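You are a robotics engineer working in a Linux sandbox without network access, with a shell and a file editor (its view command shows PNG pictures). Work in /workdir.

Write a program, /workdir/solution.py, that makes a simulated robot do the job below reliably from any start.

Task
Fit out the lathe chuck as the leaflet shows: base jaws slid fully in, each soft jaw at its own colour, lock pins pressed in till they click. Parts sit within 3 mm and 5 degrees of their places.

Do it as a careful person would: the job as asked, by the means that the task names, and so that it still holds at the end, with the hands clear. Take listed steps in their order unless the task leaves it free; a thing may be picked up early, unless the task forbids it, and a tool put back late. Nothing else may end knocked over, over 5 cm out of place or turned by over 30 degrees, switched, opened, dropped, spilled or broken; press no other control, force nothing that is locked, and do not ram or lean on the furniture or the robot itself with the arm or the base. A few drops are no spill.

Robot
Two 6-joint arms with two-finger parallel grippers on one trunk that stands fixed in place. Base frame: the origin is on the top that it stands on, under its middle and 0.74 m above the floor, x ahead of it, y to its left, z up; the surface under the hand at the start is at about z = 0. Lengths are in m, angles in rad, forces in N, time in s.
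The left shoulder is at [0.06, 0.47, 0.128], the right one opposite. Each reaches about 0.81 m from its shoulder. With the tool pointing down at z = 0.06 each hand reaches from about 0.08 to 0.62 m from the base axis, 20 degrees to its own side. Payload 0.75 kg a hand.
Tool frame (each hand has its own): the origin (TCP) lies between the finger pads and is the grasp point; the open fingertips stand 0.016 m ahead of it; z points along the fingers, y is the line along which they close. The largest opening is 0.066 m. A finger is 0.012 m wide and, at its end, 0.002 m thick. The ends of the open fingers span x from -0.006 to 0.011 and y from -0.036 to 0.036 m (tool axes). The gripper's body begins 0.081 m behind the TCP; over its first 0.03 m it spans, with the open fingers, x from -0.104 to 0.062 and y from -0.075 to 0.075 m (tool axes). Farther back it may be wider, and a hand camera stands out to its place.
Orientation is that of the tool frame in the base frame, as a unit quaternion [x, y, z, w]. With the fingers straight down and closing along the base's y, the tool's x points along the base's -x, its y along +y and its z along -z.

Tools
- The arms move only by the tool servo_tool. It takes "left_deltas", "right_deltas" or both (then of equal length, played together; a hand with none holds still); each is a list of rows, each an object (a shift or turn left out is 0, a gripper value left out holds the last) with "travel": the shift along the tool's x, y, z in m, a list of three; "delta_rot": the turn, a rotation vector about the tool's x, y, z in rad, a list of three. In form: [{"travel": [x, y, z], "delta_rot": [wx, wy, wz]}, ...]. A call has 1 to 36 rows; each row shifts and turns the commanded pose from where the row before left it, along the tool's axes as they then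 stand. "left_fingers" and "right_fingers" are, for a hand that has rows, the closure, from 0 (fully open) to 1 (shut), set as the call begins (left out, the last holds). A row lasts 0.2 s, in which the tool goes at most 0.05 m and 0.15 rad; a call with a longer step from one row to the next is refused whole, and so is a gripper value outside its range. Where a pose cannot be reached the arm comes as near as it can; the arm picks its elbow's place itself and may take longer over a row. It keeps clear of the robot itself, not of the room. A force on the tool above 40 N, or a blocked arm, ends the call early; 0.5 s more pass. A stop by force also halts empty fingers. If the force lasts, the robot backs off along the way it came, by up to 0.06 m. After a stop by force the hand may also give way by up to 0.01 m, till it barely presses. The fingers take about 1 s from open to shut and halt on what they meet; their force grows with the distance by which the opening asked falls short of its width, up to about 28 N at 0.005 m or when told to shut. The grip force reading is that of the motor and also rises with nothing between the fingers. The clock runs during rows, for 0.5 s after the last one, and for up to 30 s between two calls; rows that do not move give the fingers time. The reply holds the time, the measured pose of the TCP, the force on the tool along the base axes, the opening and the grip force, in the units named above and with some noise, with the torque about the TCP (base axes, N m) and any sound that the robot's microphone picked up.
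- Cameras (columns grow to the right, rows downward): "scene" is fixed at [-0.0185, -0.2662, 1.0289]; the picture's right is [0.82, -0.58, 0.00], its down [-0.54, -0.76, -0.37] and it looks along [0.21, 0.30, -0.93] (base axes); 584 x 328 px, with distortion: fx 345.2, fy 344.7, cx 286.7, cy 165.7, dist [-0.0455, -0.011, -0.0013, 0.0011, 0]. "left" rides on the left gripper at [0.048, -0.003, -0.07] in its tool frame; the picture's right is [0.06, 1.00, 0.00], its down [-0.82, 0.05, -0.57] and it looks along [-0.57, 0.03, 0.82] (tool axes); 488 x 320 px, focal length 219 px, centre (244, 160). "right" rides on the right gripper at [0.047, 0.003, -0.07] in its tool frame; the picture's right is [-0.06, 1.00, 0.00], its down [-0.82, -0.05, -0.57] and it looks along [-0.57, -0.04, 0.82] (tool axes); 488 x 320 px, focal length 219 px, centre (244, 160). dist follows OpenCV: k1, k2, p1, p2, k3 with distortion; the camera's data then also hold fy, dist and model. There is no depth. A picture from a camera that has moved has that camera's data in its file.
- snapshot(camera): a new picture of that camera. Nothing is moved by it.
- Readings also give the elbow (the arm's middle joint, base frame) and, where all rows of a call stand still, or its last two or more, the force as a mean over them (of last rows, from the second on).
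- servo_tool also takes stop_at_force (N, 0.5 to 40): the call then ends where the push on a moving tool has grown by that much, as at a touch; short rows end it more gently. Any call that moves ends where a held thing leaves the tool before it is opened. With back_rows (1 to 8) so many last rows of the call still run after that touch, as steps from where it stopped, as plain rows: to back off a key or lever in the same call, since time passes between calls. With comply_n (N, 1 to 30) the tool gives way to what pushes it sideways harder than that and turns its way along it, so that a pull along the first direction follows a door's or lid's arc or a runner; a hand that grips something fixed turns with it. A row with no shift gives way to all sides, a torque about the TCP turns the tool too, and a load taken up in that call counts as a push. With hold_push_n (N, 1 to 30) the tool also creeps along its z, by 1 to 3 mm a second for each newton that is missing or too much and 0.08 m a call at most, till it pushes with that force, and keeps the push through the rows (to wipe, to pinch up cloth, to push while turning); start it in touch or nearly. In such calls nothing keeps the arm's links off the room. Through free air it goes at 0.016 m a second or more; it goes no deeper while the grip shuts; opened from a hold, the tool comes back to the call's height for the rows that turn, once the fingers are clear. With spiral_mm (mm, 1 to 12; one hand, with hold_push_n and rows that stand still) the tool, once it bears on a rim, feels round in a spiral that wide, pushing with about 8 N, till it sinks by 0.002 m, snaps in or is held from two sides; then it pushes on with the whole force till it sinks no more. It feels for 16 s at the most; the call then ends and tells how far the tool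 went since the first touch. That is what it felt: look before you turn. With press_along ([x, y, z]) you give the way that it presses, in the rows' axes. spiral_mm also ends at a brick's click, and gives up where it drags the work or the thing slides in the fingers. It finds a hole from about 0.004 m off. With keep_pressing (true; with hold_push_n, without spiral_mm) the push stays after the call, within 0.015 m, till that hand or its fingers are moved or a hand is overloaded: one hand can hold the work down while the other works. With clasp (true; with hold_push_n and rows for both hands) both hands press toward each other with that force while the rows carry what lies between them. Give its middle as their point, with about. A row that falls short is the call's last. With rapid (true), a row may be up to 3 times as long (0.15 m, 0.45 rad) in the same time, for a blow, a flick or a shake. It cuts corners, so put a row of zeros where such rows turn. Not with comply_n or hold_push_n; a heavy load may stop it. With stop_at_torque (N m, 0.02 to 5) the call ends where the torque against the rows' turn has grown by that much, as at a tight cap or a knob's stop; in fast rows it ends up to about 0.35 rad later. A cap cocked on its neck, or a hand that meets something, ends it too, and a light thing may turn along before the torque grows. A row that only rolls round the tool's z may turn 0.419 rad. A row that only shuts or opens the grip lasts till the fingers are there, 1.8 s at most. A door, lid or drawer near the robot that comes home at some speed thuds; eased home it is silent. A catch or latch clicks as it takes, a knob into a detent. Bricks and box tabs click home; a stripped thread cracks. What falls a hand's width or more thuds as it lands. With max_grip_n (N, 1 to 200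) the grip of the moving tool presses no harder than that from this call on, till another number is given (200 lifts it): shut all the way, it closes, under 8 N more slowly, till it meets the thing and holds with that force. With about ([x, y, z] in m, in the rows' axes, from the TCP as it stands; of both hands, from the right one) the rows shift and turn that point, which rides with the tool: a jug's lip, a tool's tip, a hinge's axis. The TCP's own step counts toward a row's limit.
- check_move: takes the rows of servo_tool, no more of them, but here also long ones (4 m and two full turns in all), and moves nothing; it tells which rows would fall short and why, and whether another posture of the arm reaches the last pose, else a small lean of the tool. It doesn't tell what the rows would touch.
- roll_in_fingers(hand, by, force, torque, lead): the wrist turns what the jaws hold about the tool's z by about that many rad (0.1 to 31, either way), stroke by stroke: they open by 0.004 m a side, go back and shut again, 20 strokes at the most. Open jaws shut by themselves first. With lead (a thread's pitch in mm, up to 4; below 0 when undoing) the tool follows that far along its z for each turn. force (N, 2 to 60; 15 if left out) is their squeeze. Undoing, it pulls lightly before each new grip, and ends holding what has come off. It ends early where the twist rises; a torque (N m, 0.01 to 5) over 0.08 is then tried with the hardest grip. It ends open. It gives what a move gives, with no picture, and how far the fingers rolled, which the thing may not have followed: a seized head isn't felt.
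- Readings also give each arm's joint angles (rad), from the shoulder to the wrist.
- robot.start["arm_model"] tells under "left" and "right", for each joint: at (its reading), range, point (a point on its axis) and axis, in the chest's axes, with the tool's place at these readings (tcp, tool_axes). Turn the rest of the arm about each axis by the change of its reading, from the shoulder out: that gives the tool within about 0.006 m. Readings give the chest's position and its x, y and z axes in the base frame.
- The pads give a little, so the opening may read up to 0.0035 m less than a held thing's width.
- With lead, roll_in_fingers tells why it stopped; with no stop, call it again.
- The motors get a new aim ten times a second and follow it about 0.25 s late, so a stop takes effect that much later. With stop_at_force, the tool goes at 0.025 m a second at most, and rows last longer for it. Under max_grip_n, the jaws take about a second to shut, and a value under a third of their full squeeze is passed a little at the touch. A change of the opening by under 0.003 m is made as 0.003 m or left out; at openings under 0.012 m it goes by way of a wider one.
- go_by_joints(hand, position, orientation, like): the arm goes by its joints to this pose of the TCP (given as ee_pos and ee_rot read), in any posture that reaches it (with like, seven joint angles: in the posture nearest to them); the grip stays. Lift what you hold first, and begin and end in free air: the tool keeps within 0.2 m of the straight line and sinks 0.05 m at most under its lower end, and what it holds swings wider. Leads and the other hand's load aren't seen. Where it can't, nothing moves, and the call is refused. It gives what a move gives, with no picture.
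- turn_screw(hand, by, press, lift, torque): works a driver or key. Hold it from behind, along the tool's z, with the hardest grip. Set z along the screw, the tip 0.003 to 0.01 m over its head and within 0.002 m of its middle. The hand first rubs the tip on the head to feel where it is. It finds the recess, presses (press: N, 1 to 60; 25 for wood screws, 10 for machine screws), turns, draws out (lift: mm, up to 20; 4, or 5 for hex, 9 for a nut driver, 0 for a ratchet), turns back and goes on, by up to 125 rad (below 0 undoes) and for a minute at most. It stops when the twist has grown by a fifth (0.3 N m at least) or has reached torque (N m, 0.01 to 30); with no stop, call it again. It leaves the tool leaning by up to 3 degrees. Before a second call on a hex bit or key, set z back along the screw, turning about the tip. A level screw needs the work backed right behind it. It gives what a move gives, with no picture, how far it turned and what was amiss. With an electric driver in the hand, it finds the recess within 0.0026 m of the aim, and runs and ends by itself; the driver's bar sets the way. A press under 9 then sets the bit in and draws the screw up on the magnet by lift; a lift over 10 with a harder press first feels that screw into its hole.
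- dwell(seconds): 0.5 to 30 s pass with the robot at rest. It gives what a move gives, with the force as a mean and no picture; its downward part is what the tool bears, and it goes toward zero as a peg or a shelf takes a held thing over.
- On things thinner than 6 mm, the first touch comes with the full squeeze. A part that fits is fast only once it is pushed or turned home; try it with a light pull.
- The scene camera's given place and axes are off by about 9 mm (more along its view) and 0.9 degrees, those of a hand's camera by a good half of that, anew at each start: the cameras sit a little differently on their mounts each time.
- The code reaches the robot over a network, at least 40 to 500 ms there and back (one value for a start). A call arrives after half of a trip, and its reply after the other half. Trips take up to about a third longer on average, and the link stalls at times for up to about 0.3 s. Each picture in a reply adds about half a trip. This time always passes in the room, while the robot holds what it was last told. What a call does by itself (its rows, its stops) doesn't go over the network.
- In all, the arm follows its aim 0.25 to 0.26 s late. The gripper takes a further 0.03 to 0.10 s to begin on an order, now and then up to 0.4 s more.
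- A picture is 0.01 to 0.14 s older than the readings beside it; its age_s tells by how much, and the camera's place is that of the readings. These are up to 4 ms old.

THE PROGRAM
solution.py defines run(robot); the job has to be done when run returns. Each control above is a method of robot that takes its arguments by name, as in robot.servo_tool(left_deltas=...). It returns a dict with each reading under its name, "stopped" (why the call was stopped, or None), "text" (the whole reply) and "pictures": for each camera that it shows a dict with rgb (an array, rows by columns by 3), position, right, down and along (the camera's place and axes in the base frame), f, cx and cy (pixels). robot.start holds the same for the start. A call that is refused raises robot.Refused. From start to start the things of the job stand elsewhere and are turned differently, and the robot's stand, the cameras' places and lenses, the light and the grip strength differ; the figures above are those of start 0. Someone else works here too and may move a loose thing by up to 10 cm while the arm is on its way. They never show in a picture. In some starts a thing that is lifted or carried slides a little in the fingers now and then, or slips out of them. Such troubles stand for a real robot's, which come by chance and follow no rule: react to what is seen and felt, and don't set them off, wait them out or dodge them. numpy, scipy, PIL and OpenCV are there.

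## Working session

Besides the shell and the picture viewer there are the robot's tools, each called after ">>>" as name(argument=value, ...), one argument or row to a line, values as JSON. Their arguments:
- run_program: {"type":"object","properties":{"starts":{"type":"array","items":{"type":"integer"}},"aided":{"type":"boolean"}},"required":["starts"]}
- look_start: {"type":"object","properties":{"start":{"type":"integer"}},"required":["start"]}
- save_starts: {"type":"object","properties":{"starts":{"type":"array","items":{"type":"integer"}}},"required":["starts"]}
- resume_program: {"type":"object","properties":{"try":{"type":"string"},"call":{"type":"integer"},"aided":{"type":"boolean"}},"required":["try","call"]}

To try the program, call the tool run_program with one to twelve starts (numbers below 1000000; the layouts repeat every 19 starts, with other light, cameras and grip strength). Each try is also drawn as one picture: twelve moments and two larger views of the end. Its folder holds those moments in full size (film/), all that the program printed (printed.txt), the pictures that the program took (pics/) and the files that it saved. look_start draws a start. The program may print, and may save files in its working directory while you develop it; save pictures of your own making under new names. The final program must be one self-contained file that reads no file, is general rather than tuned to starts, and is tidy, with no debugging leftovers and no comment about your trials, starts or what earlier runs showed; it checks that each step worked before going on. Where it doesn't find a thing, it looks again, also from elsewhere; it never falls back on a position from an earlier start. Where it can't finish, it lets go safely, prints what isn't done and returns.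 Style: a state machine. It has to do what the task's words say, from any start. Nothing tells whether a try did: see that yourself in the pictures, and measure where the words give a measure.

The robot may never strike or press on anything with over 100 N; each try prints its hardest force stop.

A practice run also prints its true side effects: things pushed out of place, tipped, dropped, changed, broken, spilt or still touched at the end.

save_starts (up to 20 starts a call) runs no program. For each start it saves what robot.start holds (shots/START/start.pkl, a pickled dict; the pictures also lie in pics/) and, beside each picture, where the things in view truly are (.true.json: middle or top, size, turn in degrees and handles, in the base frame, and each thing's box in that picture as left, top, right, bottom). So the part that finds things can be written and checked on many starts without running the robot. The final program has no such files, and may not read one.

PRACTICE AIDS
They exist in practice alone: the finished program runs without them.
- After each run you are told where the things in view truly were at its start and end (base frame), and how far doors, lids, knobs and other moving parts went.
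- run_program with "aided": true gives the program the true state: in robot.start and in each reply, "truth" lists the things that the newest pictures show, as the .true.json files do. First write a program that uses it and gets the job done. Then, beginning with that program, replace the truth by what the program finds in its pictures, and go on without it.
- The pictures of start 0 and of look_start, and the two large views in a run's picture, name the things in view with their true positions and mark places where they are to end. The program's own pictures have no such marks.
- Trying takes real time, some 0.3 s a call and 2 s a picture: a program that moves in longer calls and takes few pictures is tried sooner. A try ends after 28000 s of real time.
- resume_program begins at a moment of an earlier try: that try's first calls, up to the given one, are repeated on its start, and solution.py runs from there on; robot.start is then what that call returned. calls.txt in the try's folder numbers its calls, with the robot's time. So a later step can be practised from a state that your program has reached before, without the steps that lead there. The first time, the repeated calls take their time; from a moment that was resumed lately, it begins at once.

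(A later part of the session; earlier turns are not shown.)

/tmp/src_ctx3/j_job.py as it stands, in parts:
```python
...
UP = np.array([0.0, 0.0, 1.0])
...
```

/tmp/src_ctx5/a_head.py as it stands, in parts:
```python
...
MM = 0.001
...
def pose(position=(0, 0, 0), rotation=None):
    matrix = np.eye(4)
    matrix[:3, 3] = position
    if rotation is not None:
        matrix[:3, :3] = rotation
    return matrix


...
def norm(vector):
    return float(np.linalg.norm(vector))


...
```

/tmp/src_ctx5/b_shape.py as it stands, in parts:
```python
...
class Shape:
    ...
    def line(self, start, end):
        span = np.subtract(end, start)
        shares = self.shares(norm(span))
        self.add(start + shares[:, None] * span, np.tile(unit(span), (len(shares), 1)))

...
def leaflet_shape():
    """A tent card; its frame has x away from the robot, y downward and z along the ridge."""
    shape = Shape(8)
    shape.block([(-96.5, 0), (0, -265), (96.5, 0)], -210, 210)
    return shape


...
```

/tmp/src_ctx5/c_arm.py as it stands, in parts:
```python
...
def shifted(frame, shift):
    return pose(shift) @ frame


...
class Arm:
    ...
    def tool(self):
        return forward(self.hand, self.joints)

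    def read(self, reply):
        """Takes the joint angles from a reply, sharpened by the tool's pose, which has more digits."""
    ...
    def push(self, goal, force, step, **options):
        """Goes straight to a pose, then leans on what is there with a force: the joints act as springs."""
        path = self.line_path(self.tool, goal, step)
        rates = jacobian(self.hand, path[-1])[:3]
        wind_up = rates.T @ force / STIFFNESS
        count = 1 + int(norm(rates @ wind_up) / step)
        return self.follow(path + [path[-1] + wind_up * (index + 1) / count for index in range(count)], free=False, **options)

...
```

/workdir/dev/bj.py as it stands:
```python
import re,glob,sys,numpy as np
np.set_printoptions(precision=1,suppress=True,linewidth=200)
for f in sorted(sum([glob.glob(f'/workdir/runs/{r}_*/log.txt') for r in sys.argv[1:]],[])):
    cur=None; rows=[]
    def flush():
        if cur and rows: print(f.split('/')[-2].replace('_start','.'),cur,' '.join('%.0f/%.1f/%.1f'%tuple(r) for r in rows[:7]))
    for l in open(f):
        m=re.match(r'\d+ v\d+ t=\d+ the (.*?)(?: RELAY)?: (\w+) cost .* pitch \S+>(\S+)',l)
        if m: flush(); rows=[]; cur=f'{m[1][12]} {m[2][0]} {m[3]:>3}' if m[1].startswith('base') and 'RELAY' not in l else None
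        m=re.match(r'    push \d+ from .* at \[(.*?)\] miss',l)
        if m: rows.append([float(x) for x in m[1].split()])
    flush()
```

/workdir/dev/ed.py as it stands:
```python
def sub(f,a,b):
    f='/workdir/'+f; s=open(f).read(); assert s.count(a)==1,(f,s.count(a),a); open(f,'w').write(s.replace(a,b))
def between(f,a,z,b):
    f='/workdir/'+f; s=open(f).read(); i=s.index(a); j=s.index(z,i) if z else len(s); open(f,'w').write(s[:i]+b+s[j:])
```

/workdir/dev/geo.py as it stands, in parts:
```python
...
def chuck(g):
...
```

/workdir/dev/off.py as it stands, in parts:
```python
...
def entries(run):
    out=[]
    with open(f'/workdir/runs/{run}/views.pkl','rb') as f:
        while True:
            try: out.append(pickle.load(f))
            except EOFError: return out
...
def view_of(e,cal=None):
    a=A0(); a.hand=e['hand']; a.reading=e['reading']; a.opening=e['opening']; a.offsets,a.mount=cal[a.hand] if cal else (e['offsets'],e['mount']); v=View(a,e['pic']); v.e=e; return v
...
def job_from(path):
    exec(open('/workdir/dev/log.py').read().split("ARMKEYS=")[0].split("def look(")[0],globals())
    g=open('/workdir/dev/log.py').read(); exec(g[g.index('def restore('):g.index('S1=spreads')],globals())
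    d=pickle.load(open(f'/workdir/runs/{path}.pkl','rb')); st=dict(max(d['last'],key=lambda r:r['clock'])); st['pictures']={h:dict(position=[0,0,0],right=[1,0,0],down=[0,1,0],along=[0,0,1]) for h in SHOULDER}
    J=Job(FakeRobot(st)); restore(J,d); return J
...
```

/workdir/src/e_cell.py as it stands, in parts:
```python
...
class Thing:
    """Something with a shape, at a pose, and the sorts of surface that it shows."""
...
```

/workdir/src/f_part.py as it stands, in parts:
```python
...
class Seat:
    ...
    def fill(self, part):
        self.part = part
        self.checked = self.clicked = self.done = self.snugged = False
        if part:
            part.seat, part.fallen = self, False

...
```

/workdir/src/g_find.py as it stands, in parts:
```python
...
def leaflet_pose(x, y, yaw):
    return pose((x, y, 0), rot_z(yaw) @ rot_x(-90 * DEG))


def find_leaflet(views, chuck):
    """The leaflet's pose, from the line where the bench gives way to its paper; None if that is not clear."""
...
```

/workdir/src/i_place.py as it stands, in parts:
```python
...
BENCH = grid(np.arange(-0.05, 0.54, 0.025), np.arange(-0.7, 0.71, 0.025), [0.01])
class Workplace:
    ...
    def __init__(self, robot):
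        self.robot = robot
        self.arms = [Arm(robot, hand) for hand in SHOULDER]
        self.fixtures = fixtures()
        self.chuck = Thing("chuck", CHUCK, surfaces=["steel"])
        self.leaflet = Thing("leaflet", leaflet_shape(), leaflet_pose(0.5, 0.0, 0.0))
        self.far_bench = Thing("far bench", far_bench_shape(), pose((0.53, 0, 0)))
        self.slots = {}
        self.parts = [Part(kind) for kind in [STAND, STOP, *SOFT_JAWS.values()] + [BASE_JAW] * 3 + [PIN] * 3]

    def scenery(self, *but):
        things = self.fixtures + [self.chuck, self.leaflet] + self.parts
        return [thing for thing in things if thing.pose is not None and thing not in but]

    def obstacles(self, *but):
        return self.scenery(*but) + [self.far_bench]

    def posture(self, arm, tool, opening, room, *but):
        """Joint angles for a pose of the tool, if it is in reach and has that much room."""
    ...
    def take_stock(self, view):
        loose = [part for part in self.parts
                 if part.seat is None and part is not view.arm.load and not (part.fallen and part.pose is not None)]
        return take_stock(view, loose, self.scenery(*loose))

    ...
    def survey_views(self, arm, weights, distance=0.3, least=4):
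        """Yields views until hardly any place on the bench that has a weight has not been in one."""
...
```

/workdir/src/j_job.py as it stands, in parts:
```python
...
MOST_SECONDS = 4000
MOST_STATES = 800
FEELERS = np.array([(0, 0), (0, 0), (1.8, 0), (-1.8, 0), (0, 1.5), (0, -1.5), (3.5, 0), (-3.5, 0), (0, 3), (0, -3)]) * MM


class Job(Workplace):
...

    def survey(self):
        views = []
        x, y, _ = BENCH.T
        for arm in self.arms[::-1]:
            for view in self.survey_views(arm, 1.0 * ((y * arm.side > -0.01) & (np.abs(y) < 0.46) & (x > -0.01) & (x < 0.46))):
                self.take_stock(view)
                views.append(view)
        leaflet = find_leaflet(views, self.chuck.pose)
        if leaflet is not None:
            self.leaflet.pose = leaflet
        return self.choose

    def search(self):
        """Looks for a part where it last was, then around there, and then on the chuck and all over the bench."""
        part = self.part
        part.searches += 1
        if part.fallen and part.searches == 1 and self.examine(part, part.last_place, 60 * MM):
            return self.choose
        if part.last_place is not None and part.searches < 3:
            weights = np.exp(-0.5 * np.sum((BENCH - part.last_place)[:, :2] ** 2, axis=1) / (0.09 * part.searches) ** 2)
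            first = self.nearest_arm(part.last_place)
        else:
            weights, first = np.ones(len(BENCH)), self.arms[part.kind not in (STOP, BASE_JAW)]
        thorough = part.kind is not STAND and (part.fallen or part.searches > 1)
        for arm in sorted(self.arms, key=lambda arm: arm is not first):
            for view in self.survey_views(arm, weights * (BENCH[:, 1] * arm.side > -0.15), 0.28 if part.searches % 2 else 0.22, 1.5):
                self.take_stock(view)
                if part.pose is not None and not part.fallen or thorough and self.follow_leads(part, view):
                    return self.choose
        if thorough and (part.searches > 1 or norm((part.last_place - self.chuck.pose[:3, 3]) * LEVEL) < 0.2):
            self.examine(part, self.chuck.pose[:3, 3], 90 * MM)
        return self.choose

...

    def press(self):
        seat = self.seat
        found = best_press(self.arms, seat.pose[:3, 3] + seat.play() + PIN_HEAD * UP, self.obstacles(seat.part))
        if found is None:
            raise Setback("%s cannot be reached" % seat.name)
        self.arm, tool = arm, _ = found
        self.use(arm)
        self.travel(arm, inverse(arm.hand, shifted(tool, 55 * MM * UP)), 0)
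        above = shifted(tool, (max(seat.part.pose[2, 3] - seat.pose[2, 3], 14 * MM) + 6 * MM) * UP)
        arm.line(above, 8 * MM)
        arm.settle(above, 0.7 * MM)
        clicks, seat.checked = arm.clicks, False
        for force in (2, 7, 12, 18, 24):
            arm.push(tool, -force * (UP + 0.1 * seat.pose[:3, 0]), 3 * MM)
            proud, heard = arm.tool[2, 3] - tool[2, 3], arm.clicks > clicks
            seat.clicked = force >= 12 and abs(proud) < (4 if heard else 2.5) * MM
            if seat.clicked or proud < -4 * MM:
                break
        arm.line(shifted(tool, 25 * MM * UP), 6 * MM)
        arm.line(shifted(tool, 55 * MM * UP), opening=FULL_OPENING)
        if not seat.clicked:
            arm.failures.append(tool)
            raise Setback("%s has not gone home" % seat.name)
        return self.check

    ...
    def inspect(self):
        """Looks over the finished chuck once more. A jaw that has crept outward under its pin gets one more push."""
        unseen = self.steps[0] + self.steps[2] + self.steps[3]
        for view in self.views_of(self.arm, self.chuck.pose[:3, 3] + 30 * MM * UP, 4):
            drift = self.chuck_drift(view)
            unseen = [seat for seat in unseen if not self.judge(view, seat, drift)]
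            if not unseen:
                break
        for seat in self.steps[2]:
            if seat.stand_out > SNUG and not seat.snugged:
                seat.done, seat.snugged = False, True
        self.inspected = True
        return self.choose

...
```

```bash
cd /workdir; python3 dev/sj.py 023; python3 dev/bj.py 023 | grep -e ' 7[01]/' -e ' 6[89]/' ; python3 dev/bj.py 022 | grep -e ' 7[01]/' -e ' 6[89]/'
```

```text
soft 37 blocked 1
   start48 blue soft jaw right -0 [ 0.2 -0.2 19.8] [-1.   0.4  7.7] ok None
   start48 green soft jaw left -7 [-1.5  0.9 17.4] [-1.4 -0.3  7.8] ok None
   start49 red soft jaw right 15 [-1.3  0.7 15.9] [-0.9 -0.1  8.1] ok None
   start52 blue soft jaw right 15 [-0.2 -0.9 17.8] [-1.   0.3  7.6] ok [0.1 0.1 0.1]
   start53 green soft jaw right 8 [-1.1  0.5 16.4] [-0.8  0.4  8.2] ok None
   start54 green soft jaw left 7 [ 1.4 -1.1 17.7] [ 0.4 -1.3  9.3] BLOCK [ 0.9  0.2 -0. ]
   start56 green soft jaw right 22 [-1.9  0.  16.4] [0.2 0.1 7.6] ok None
  ok from mean [-0.8  0. ] sd [0.7 0.6]
  ok at mean [-0.6  0.1  5.5] sd [0.4 0.4 1.5]
pin 44 blocked 8
   start48 lock pin at green right 53 [-0.3  1.3 35.9] [ 0.4  1.  31.4] ok [ 0.2 -0.  -0.1]
   start50 lock pin at red right 45 [-0.2 -0.4 35.3] [-0.6  0.2 31.4] BLOCK [-0.4  0.3 -0.3]
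   start51 lock pin at green right 45 [ 0.7 -1.  35.7] [ 0.5 -0.6 29.9] ok [ 0.4  0.4 -0.4]
   start52 lock pin at green right 60 [-0.6  0.3 34.7] [-1.  -0.5 30.3] ok [ 0.1  0.5 -0.4]
   start52 lock pin at blue right 45 [ 1.   0.6 35.8] [ 0.1  2.5 31.4] BLOCK [ 0.5 -0.3 -0.2]
   start52 lock pin at blue right 45 [-0.1  0.5 35.3] [-0.5  1.1 31.4] BLOCK [ 0.2  0.2 -0.3]
   start52 lock pin at blue right 45 [-1.9  0.3 36.8] [-3.3  1.5 31.2] BLOCK [-0.1  0.3 -0.2]
   start53 lock pin at blue right 60 [ 0.5 -0.2 34.8] [-0.9  0.4 30.9] BLOCK [ 0.1  0.2 -0.1]
   start54 lock pin at green right 15 [-0.2 -1.4 38.2] [ 1.6  0.7 29.9] ok [ 0.8 -0.1 -0.6]
   start54 lock pin at red right 60 [-0.3 -0.3 35.4] [-0.7 -1.3 31.8] BLOCK None
   start56 lock pin at blue right 53 [-0.1  0.  35.8] [-0.9  0.2 31.1] BLOCK None
   start58 lock pin at blue right 45 [ 1.4  0.4 37.1] [ 2.1  1.3 31.1] BLOCK [ 1.7 -1.  -0.4]
   start58 lock pin at blue right 45 [ 1.5  0.3 35.4] [ 1.4 -0.4 30. ] ok [ 1.3 -0.5 -0.3]
   start58 lock pin at green right 45 [ 1.4 -0.5 36.8] [ 2.2 -0.2 31.6] ok [ 1.1 -0.3  0.1]
  ok from mean [ 0.2 -0.1] sd [0.6 0.5]
  ok at mean [ 0.4  0.1 27.4] sd [0.7 0.6 2. ]
023.57 r l  -0 50/0.2/6.4 51/-0.1/-0.5 45/0.3/0.2 43/0.2/0.6 70/0.0/-1.0 51/-0.5/7.5 50/-0.0/1.7
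022.35 g l  -0 52/-0.8/9.0 51/-0.5/2.4 51/-0.0/0.2 45/-0.7/3.3 71/-1.4/4.0 51/-0.1/8.5 52/0.0/0.3
```

```bash
cd /workdir; grep -A7 -B8 'press the lock pin at green' runs/021_start24/log.txt | cut -c1-170; grep -A6 'inspect' runs/021_start24/log.txt | cut -c1-150; echo; grep -A6 'press the lock pin' runs/023_start47/log.txt | cut -c1-150; grep -A5 'press the lock pin' runs/022_start43/log.txt | tail -6| cut -c1-150
```

```text
    grasp w 14.5 [ 0.3  0.  -0.1  0.   0.1  0. ]
    judge 80 the green soft jaw True [ 0.4  0.3 -0.1] True
    sight 80 True hold [ 0.3 -0.1  2.1  0.2  0.1 -0. ] drift [0.2 0.8 0.1]
    judge 81 the green soft jaw True [ 0.5  0.4 -0. ] True
    sight 81 True hold [ 0.1 -0.  -0.3 -0.  -0.2 -0. ] drift [0.2 0.4 0.1]
    push 347 from [-0.4 -0.8 35.8] at [ 2.2  0.2 28. ] miss [0.6 1.4 1.5] F [2.3 2.5 1.7] w 14.5
    push 348 from [ 2.2  0.2 28. ] at [ 1.9  0.4 15.2] miss [0.3 1.2 2.6] F [0.4 0.7 0. ] w 14.5
    judge 82 the lock pin at green True [ 1.2  0.3 13.7] False
352 v83 t=767 press the lock pin at green | lock pin
    push 358 from  at [ 5.2  2.4 13. ] miss [ 0.5  3.1 15.3] F [-1.1  0.1  9.3] w 0.0
    push 359 from  at [2.6 1.3 4.6] miss [-0.2  5.8 16.4] F [ 1.1  4.  10.7] w 0.0
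    push 360 from  at [0.7 1.  3.5] miss [-1.1  9.6 24.3] F [-0.5  2.9 12.8] w 0.0
    judge 83 the lock pin at green True [0.5 0.  0. ] True
363 v84 t=787 the lock pin at red: right cost 11.7 4.0+7.6 pitch -15>67 cpu 1.0
      # 370 right hand out of reach, approached as far as the arm can: row 1 (row 1: the arm would meet the robot's body; short by 0.003 m and 0.0 rad)
      # 371 right hand out of reach, approached as far as the arm can: row 1 (row 1: the arm would meet the robot's body; short by 0.005 m and 0.017 rad)
442 v98 t=938 inspect the lock pin at blue | lock pin
    judge 98 the work stop True [ 0.1 -0.   0. ] True
    judge 98 the red soft jaw True [-0.8 -0.4 -0.1] True
    judge 98 the green soft jaw True [ 0.4 -0.5 -0.2] True
    judge 98 the blue soft jaw True [-0.8  0.1 -0.3] True
    judge 98 the lock pin at red True [0. 0. 0.] True
    judge 98 the lock pin at green True [0.4 0.  0. ] True

253 v64 t=571 press the lock pin at green | lock pin
    push 261 from  at [ 0.1 -3.1  7.2] miss [1.9 0.1 9.5] F [-0.5  1.1  7.5] w 0.0
      # 262 heard: snap
    push 262 from  at [-0.2 -1.6  1. ] miss [ 5.  -0.1  9.9] F [0.7 1.1 7.8] w 0.0
    push 263 from  at [ 0.1 -1.5  0.8] miss [ 9.7 -0.4 16.2] F [ 3.  -0.3 10.3] w 0.0
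    judge 64 the lock pin at green True [ 1.3 -0.   0. ] True
266 v65 t=602 the lock pin at red: right cost 8.8 1.0+7.6 pitch -15>67 cpu 1.6
--
288 v69 t=647 press the lock pin at red | lock pin
    push 294 from  at [-0.7  4.2  8. ] miss [-1.1 -2.4 10.5] F [-0.2 -0.4  5.8] w 0.0
    push 295 from  at [-1.6  3.1  4.3] miss [-4.6 -5.4 13.8] F [-0.4 -2.6  7.8] w 0.0
    push 296 from  at [-1.6  2.4  3.3] miss [-8.8 -8.8 19.6] F [-1.1 -4.1 12.2] w 0.0
      # 297 heard: snap
    push 297 from  at [-1.6  1.9  1.6] miss [-13.9 -13.4  26. ] F [-3.7 -5.3 17. ] w 0.0
    judge 69 the lock pin at red True [0.1 0.  0. ] True
--
331 v77 t=751 press the lock pin at blue | lock pin
    push 338 from  at [-3.   1.   5.7] miss [1.  0.9 7.7] F [-1.3 -1.6  5.4] w 0.0
      # 339 heard: snap
    push 339 from  at [-2.5  0.1  1.5] miss [ 2.4  1.6 10. ] F [0.9 0.4 5.8] w 0.0
    push 340 from  at [-3.   0.6  1.1] miss [ 4.3  3.5 16. ] F [ 1.8  1.9 15.3] w 0.0
    judge 77 the lock pin at blue True [0. 0. 0.] True
343 v78 t=773 inspect the lock pin at blue | lock pin
578 v128 t=1213 press the lock pin at blue | lock pin
    push 585 from  at [ 1.7  1.1 13.3] miss [ 3.2 -0.2 16.1] F [-1.3 -3.6 11.2] w 0.0
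    push 586 from  at [ 2.2 -0.2  9.2] miss [ 6.3 -2.1 17.7] F [ 1.1 -1.  13.9] w 0.0
      # 587 heard: snap
    push 587 from  at [ 2.9 -1.1  0.4] miss [10.2 -3.9 14.6] F [-0.8 -5.5  9.4] w 0.0
    judge 128 the lock pin at blue True [0.9 0.  0. ] True
```

View /workdir/runs/021_start24/film.png

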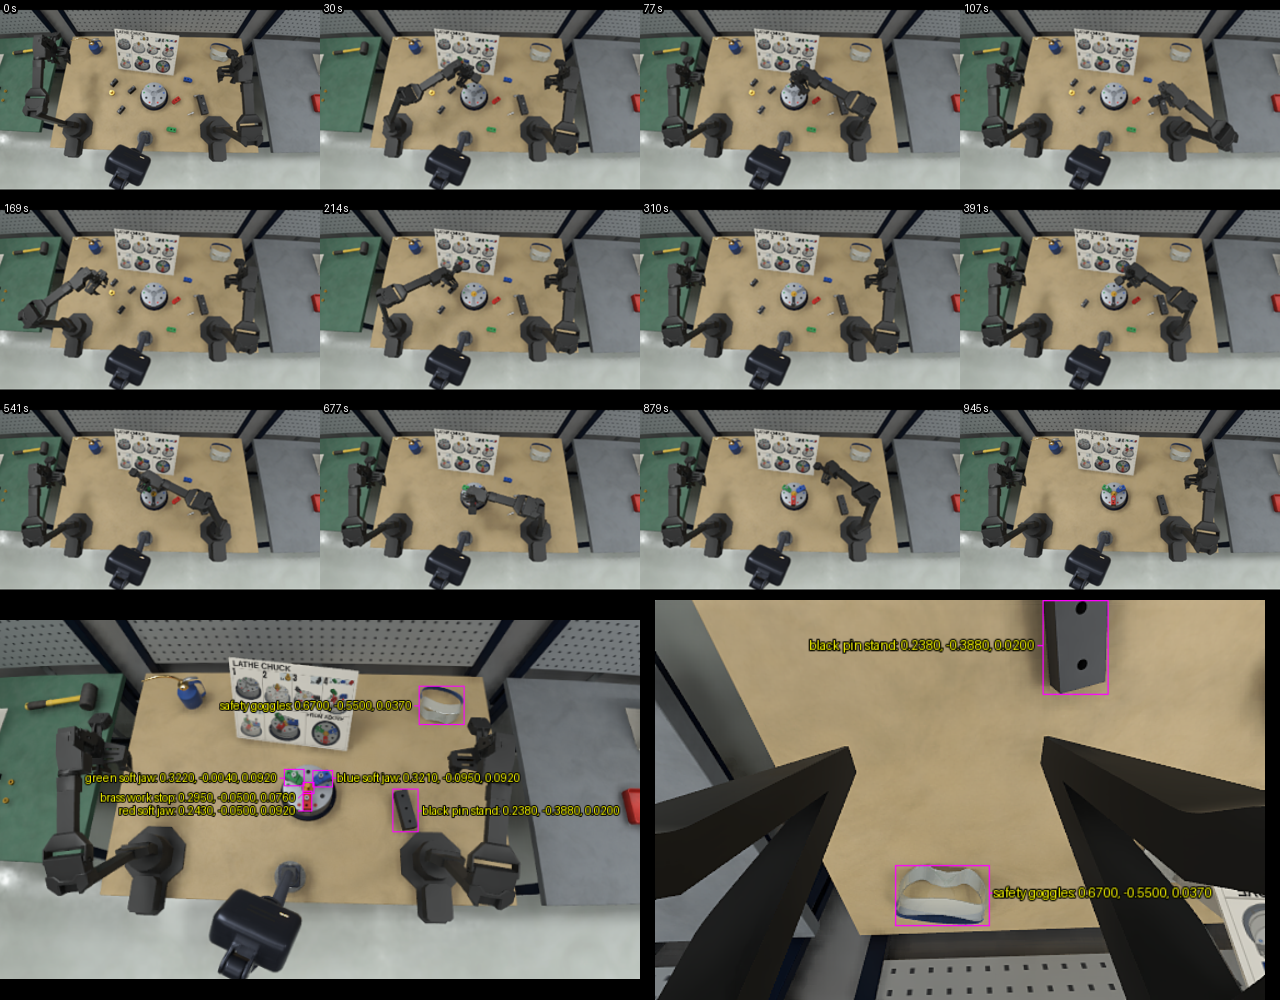

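```bash
cd /workdir; python3 - <<'E'
import glob,re
for f in sorted(glob.glob('runs/02[123]_*/log.txt')):
    L=open(f).read(); t=L[L.rindex(' inspect '):]
    J=re.findall(r'judge (\d+) the (.*?) (True|False)',t)
    seen={n for _,n,r in J if r=='True'}; print(f.split('/')[1][4:],len({v for v,_,_ in J}),[n for n in {n for _,n,_ in J} if n not in seen],[n for _,n,r in J if r=='False'],end='; ')
E
cat > /tmp/e.py <<'E'
exec(open('/workdir/dev/ed.py').read())
sub('src/j_job.py',"""        for force in (2, 7, 12, 18, 24):
            arm.push(tool, -force * (UP + 0.1 * seat.pose[:3, 0]), 3 * MM)
            proud, heard = arm.tool[2, 3] - tool[2, 3], arm.clicks > clicks
            seat.clicked = force >= 12 and abs(proud) < (4 if heard else 2.5) * MM
            if seat.clicked or proud < -4 * MM:
                break
""","""        for force in PRESSES:
            arm.push(tool, -force * (UP + 0.1 * seat.pose[:3, 0]), 3 * MM)
            proud = arm.tool[2, 3] - tool[2, 3]
            seat.snapped |= arm.clicks > clicks
            if seat.snapped and force >= 12 or proud < -4 * MM:
                break
        if seat.snapped:
            seat.clicked = abs(proud) < 5 * MM
        else:
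            seat.silent_presses += abs(proud) < 2.5 * MM
            seat.clicked = seat.silent_presses >= 3
""")
sub('src/j_job.py',"""    def press(self):
""",'''    def press(self):
        """Presses a pin with the shut fingertips, ever harder, till it clicks. One that stays flush and silent was home."""
''')
sub('src/j_job.py',"MOST_STATES = 800\n","MOST_STATES = 800\nPRESSES = (2, 7, 12, 18, 24)\n")
sub('src/f_part.py',"""        self.checked = self.clicked = self.done = self.snugged = False
""","""        self.checked = self.done = self.snapped = self.clicked = self.snugged = False
        self.silent_presses = 0
""")
E
python3 /tmp/e.py
```

```text
start20 1 [] []; start21 1 [] []; start22 1 [] []; start23 1 [] []; start24 1 [] []; start26 2 [] ['lock pin at green']; start27 1 [] []; start28 1 [] []; start29 2 [] ['lock pin at green']; start30 1 [] []; start31 1 [] []; start32 1 [] []; start35 1 [] []; start36 1 [] []; start37 1 [] []; start38 1 [] []; start39 1 [] []; start40 1 [] []; start41 1 [] []; start42 1 [] []; start43 1 [] []; start44 1 [] []; start45 1 [] []; start46 1 [] []; start47 1 [] []; start48 1 [] []; start49 1 [] []; start50 2 [] ['green soft jaw']; start51 2 [] ['green soft jaw']; start52 2 [] ['lock pin at red', 'lock pin at green']; start53 1 [] []; start54 1 [] []; start55 2 [] ['lock pin at green']; start56 1 [] []; start57 2 [] ['lock pin at green']; start58 1 [] []; 
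```

```bash
cd /workdir; cat > /tmp/e.py <<'E'
exec(open('/workdir/dev/ed.py').read())
between('src/j_job.py',"        for force in PRESSES:","        arm.line(shifted(tool, 25 * MM * UP)","""        for force in (2, 7, 12, 18, 24):
            arm.push(tool, -force * (UP + 0.1 * seat.pose[:3, 0]), 3 * MM)
            proud, heard = arm.tool[2, 3] - tool[2, 3], arm.clicks > clicks
            if heard and force >= 12 or proud < -4 * MM:
                break
        seat.silent_presses += not heard and abs(proud) < 2.5 * MM
        seat.clicked = heard and abs(proud) < 4 * MM or seat.silent_presses >= 3
""")
sub('src/j_job.py',"PRESSES = (2, 7, 12, 18, 24)\n","")
sub('src/j_job.py','''"""Presses a pin with the shut fingertips, ever harder, till it clicks. One that stays flush and silent was home."""''',
 '''"""Presses a pin with the shut fingertips till it clicks. One that stays flush but silent thrice was home before."""''')
sub('src/j_job.py','"%s has not gone home"','"%s has not clicked"')
sub('src/f_part.py',"self.checked = self.done = self.snapped = self.clicked = self.snugged = False","self.checked = self.done = self.clicked = self.snugged = False")
sub('src/j_job.py',"""        for seat in self.steps[2]:
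            if seat.stand_out""","""        for seat in unseen:
            seat.checked, seat.done, seat.setbacks = False, False, seat.setbacks + 4
        for seat in self.steps[2]:
            if seat.stand_out""")
between('src/j_job.py',"    def survey(self):","    def search(self):",'''    def survey(self):
        """Looks over the bench for the leaflet, which the arms must keep clear of, and for the parts."""
        views = []
        x, y, _ = BENCH.T
        for near, far in ((-0.01, 0.46), (0.42, 0.54)):
            for arm in self.arms[::-1]:
                views += self.survey_views(arm, 1.0 * ((y * arm.side > -0.01) & (np.abs(y) < 0.46) & (x > near) & (x < far)))
            self.leaflet.pose = find_leaflet(views, self.chuck.pose)
            if self.leaflet.pose is not None:
                break
        for view in views:
            self.take_stock(view)
        return self.choose

''')
sub('src/i_place.py',"""        self.leaflet = Thing("leaflet", leaflet_shape(), leaflet_pose(0.5, 0.0, 0.0))
""","""        self.leaflet = Thing("leaflet", leaflet_shape())
        self.space_ahead = Thing("space ahead", leaflet_shape(), leaflet_pose(0.5, 0.0, 0.0))
""")
sub('src/i_place.py',"""    def obstacles(self, *but):
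        return self.scenery(*but) + [self.far_bench]
""",'''    def obstacles(self, *but):
        """What the arms keep out of: the known things, the far bench and, till the leaflet is seen, the space ahead."""
        return self.scenery(*but) + [self.far_bench] + [self.space_ahead] * (self.leaflet.pose is None)
''')
E
python3 /tmp/e.py
cat > /tmp/n.py <<'E'
import os; os.environ['OMP_NUM_THREADS']=os.environ['OPENBLAS_NUM_THREADS']='1'
exec(open('/workdir/dev/off.py').read())
from multiprocessing import Pool
cv2.setNumThreads(1)
def one(run):
    fs=sorted(glob.glob(f'/workdir/runs/{run}/state*.pkl'),key=lambda f:int(f.split('state')[-1][:-4]))
    J=job_from(run+'/'+os.path.basename(fs[0])[:-4]); old=[(p.name,p.pose) for p in J.parts]
    E=entries(run); V=[view_of(e) for e in E if e['tag']=='survey']
    for v in V: v.arm.load=None
    for p in J.parts: p.pose=None; p.sharpness=0
    t=time.process_time()
    for v in V: J.take_stock(v)
    allp=[(p[0],p[1]) for e in E for p in e['parts'] if p[1] is not None and e['tag'] in('approach','bring')]
    bad=[(p.name,(p.pose[:3,3]/MM).round()) for p in J.parts if p.pose is not None and min(norm(q[:3,3]-p.pose[:3,3]) for n,q in allp if n==p.name)>8*MM]
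    return run,len(V),'old missing',[n for n,T in old if T is None],'new missing',[p.name for p in J.parts if p.pose is None],'odd',bad,'cpu %.0f'%(time.process_time()-t)
with Pool(2) as P:
    for r in P.imap(one,[os.path.basename(r) for r in sorted(glob.glob('/workdir/runs/02[23]_*'))]): print(*r)
E
timeout 550 python3 /tmp/n.py
```

```text
022_start35 15 old missing ['red soft jaw'] new missing [] odd [] cpu 10
022_start36 15 old missing ['base jaw', 'lock pin'] new missing [] odd [] cpu 12
022_start37 16 old missing [] new missing [] odd [] cpu 14
022_start38 15 old missing ['blue soft jaw'] new missing [] odd [] cpu 10
022_start39 15 old missing ['base jaw'] new missing [] odd [] cpu 12
022_start40 15 old missing ['blue soft jaw'] new missing [] odd [] cpu 10
022_start41 14 old missing [] new missing [] odd [] cpu 10
022_start42 14 old missing [] new missing [] odd [] cpu 10
022_start43 15 old missing [] new missing [] odd [] cpu 8
022_start44 15 old missing ['base jaw'] new missing [] odd [] cpu 9
022_start45 15 old missing [] new missing [] odd [] cpu 8
022_start46 16 old missing ['blue soft jaw', 'base jaw'] new missing [] odd [] cpu 9
023_start47 15 old missing ['lock pin'] new missing ['lock pin'] odd [] cpu 6
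023_start48 14 old missing ['blue soft jaw'] new missing [] odd [] cpu 7
023_start49 17 old missing ['base jaw', 'lock pin'] new missing [] odd [] cpu 8
023_start50 15 old missing ['blue soft jaw', 'base jaw'] new missing [] odd [] cpu 7
023_start51 15 old missing [] new missing [] odd [] cpu 7
023_start52 16 old missing ['blue soft jaw', 'base jaw'] new missing [] odd [] cpu 8
023_start53 15 old missing [] new missing [] odd [] cpu 6
023_start54 16 old missing ['red soft jaw'] new missing [] odd [] cpu 6
023_start55 14 old missing ['base jaw', 'lock pin'] new missing [] odd [] cpu 7
023_start56 16 old missing [] new missing [] odd [] cpu 6
023_start57 16 old missing [] new missing [] odd [] cpu 6
023_start58 15 old missing ['base jaw'] new missing [] odd [] cpu 7
```

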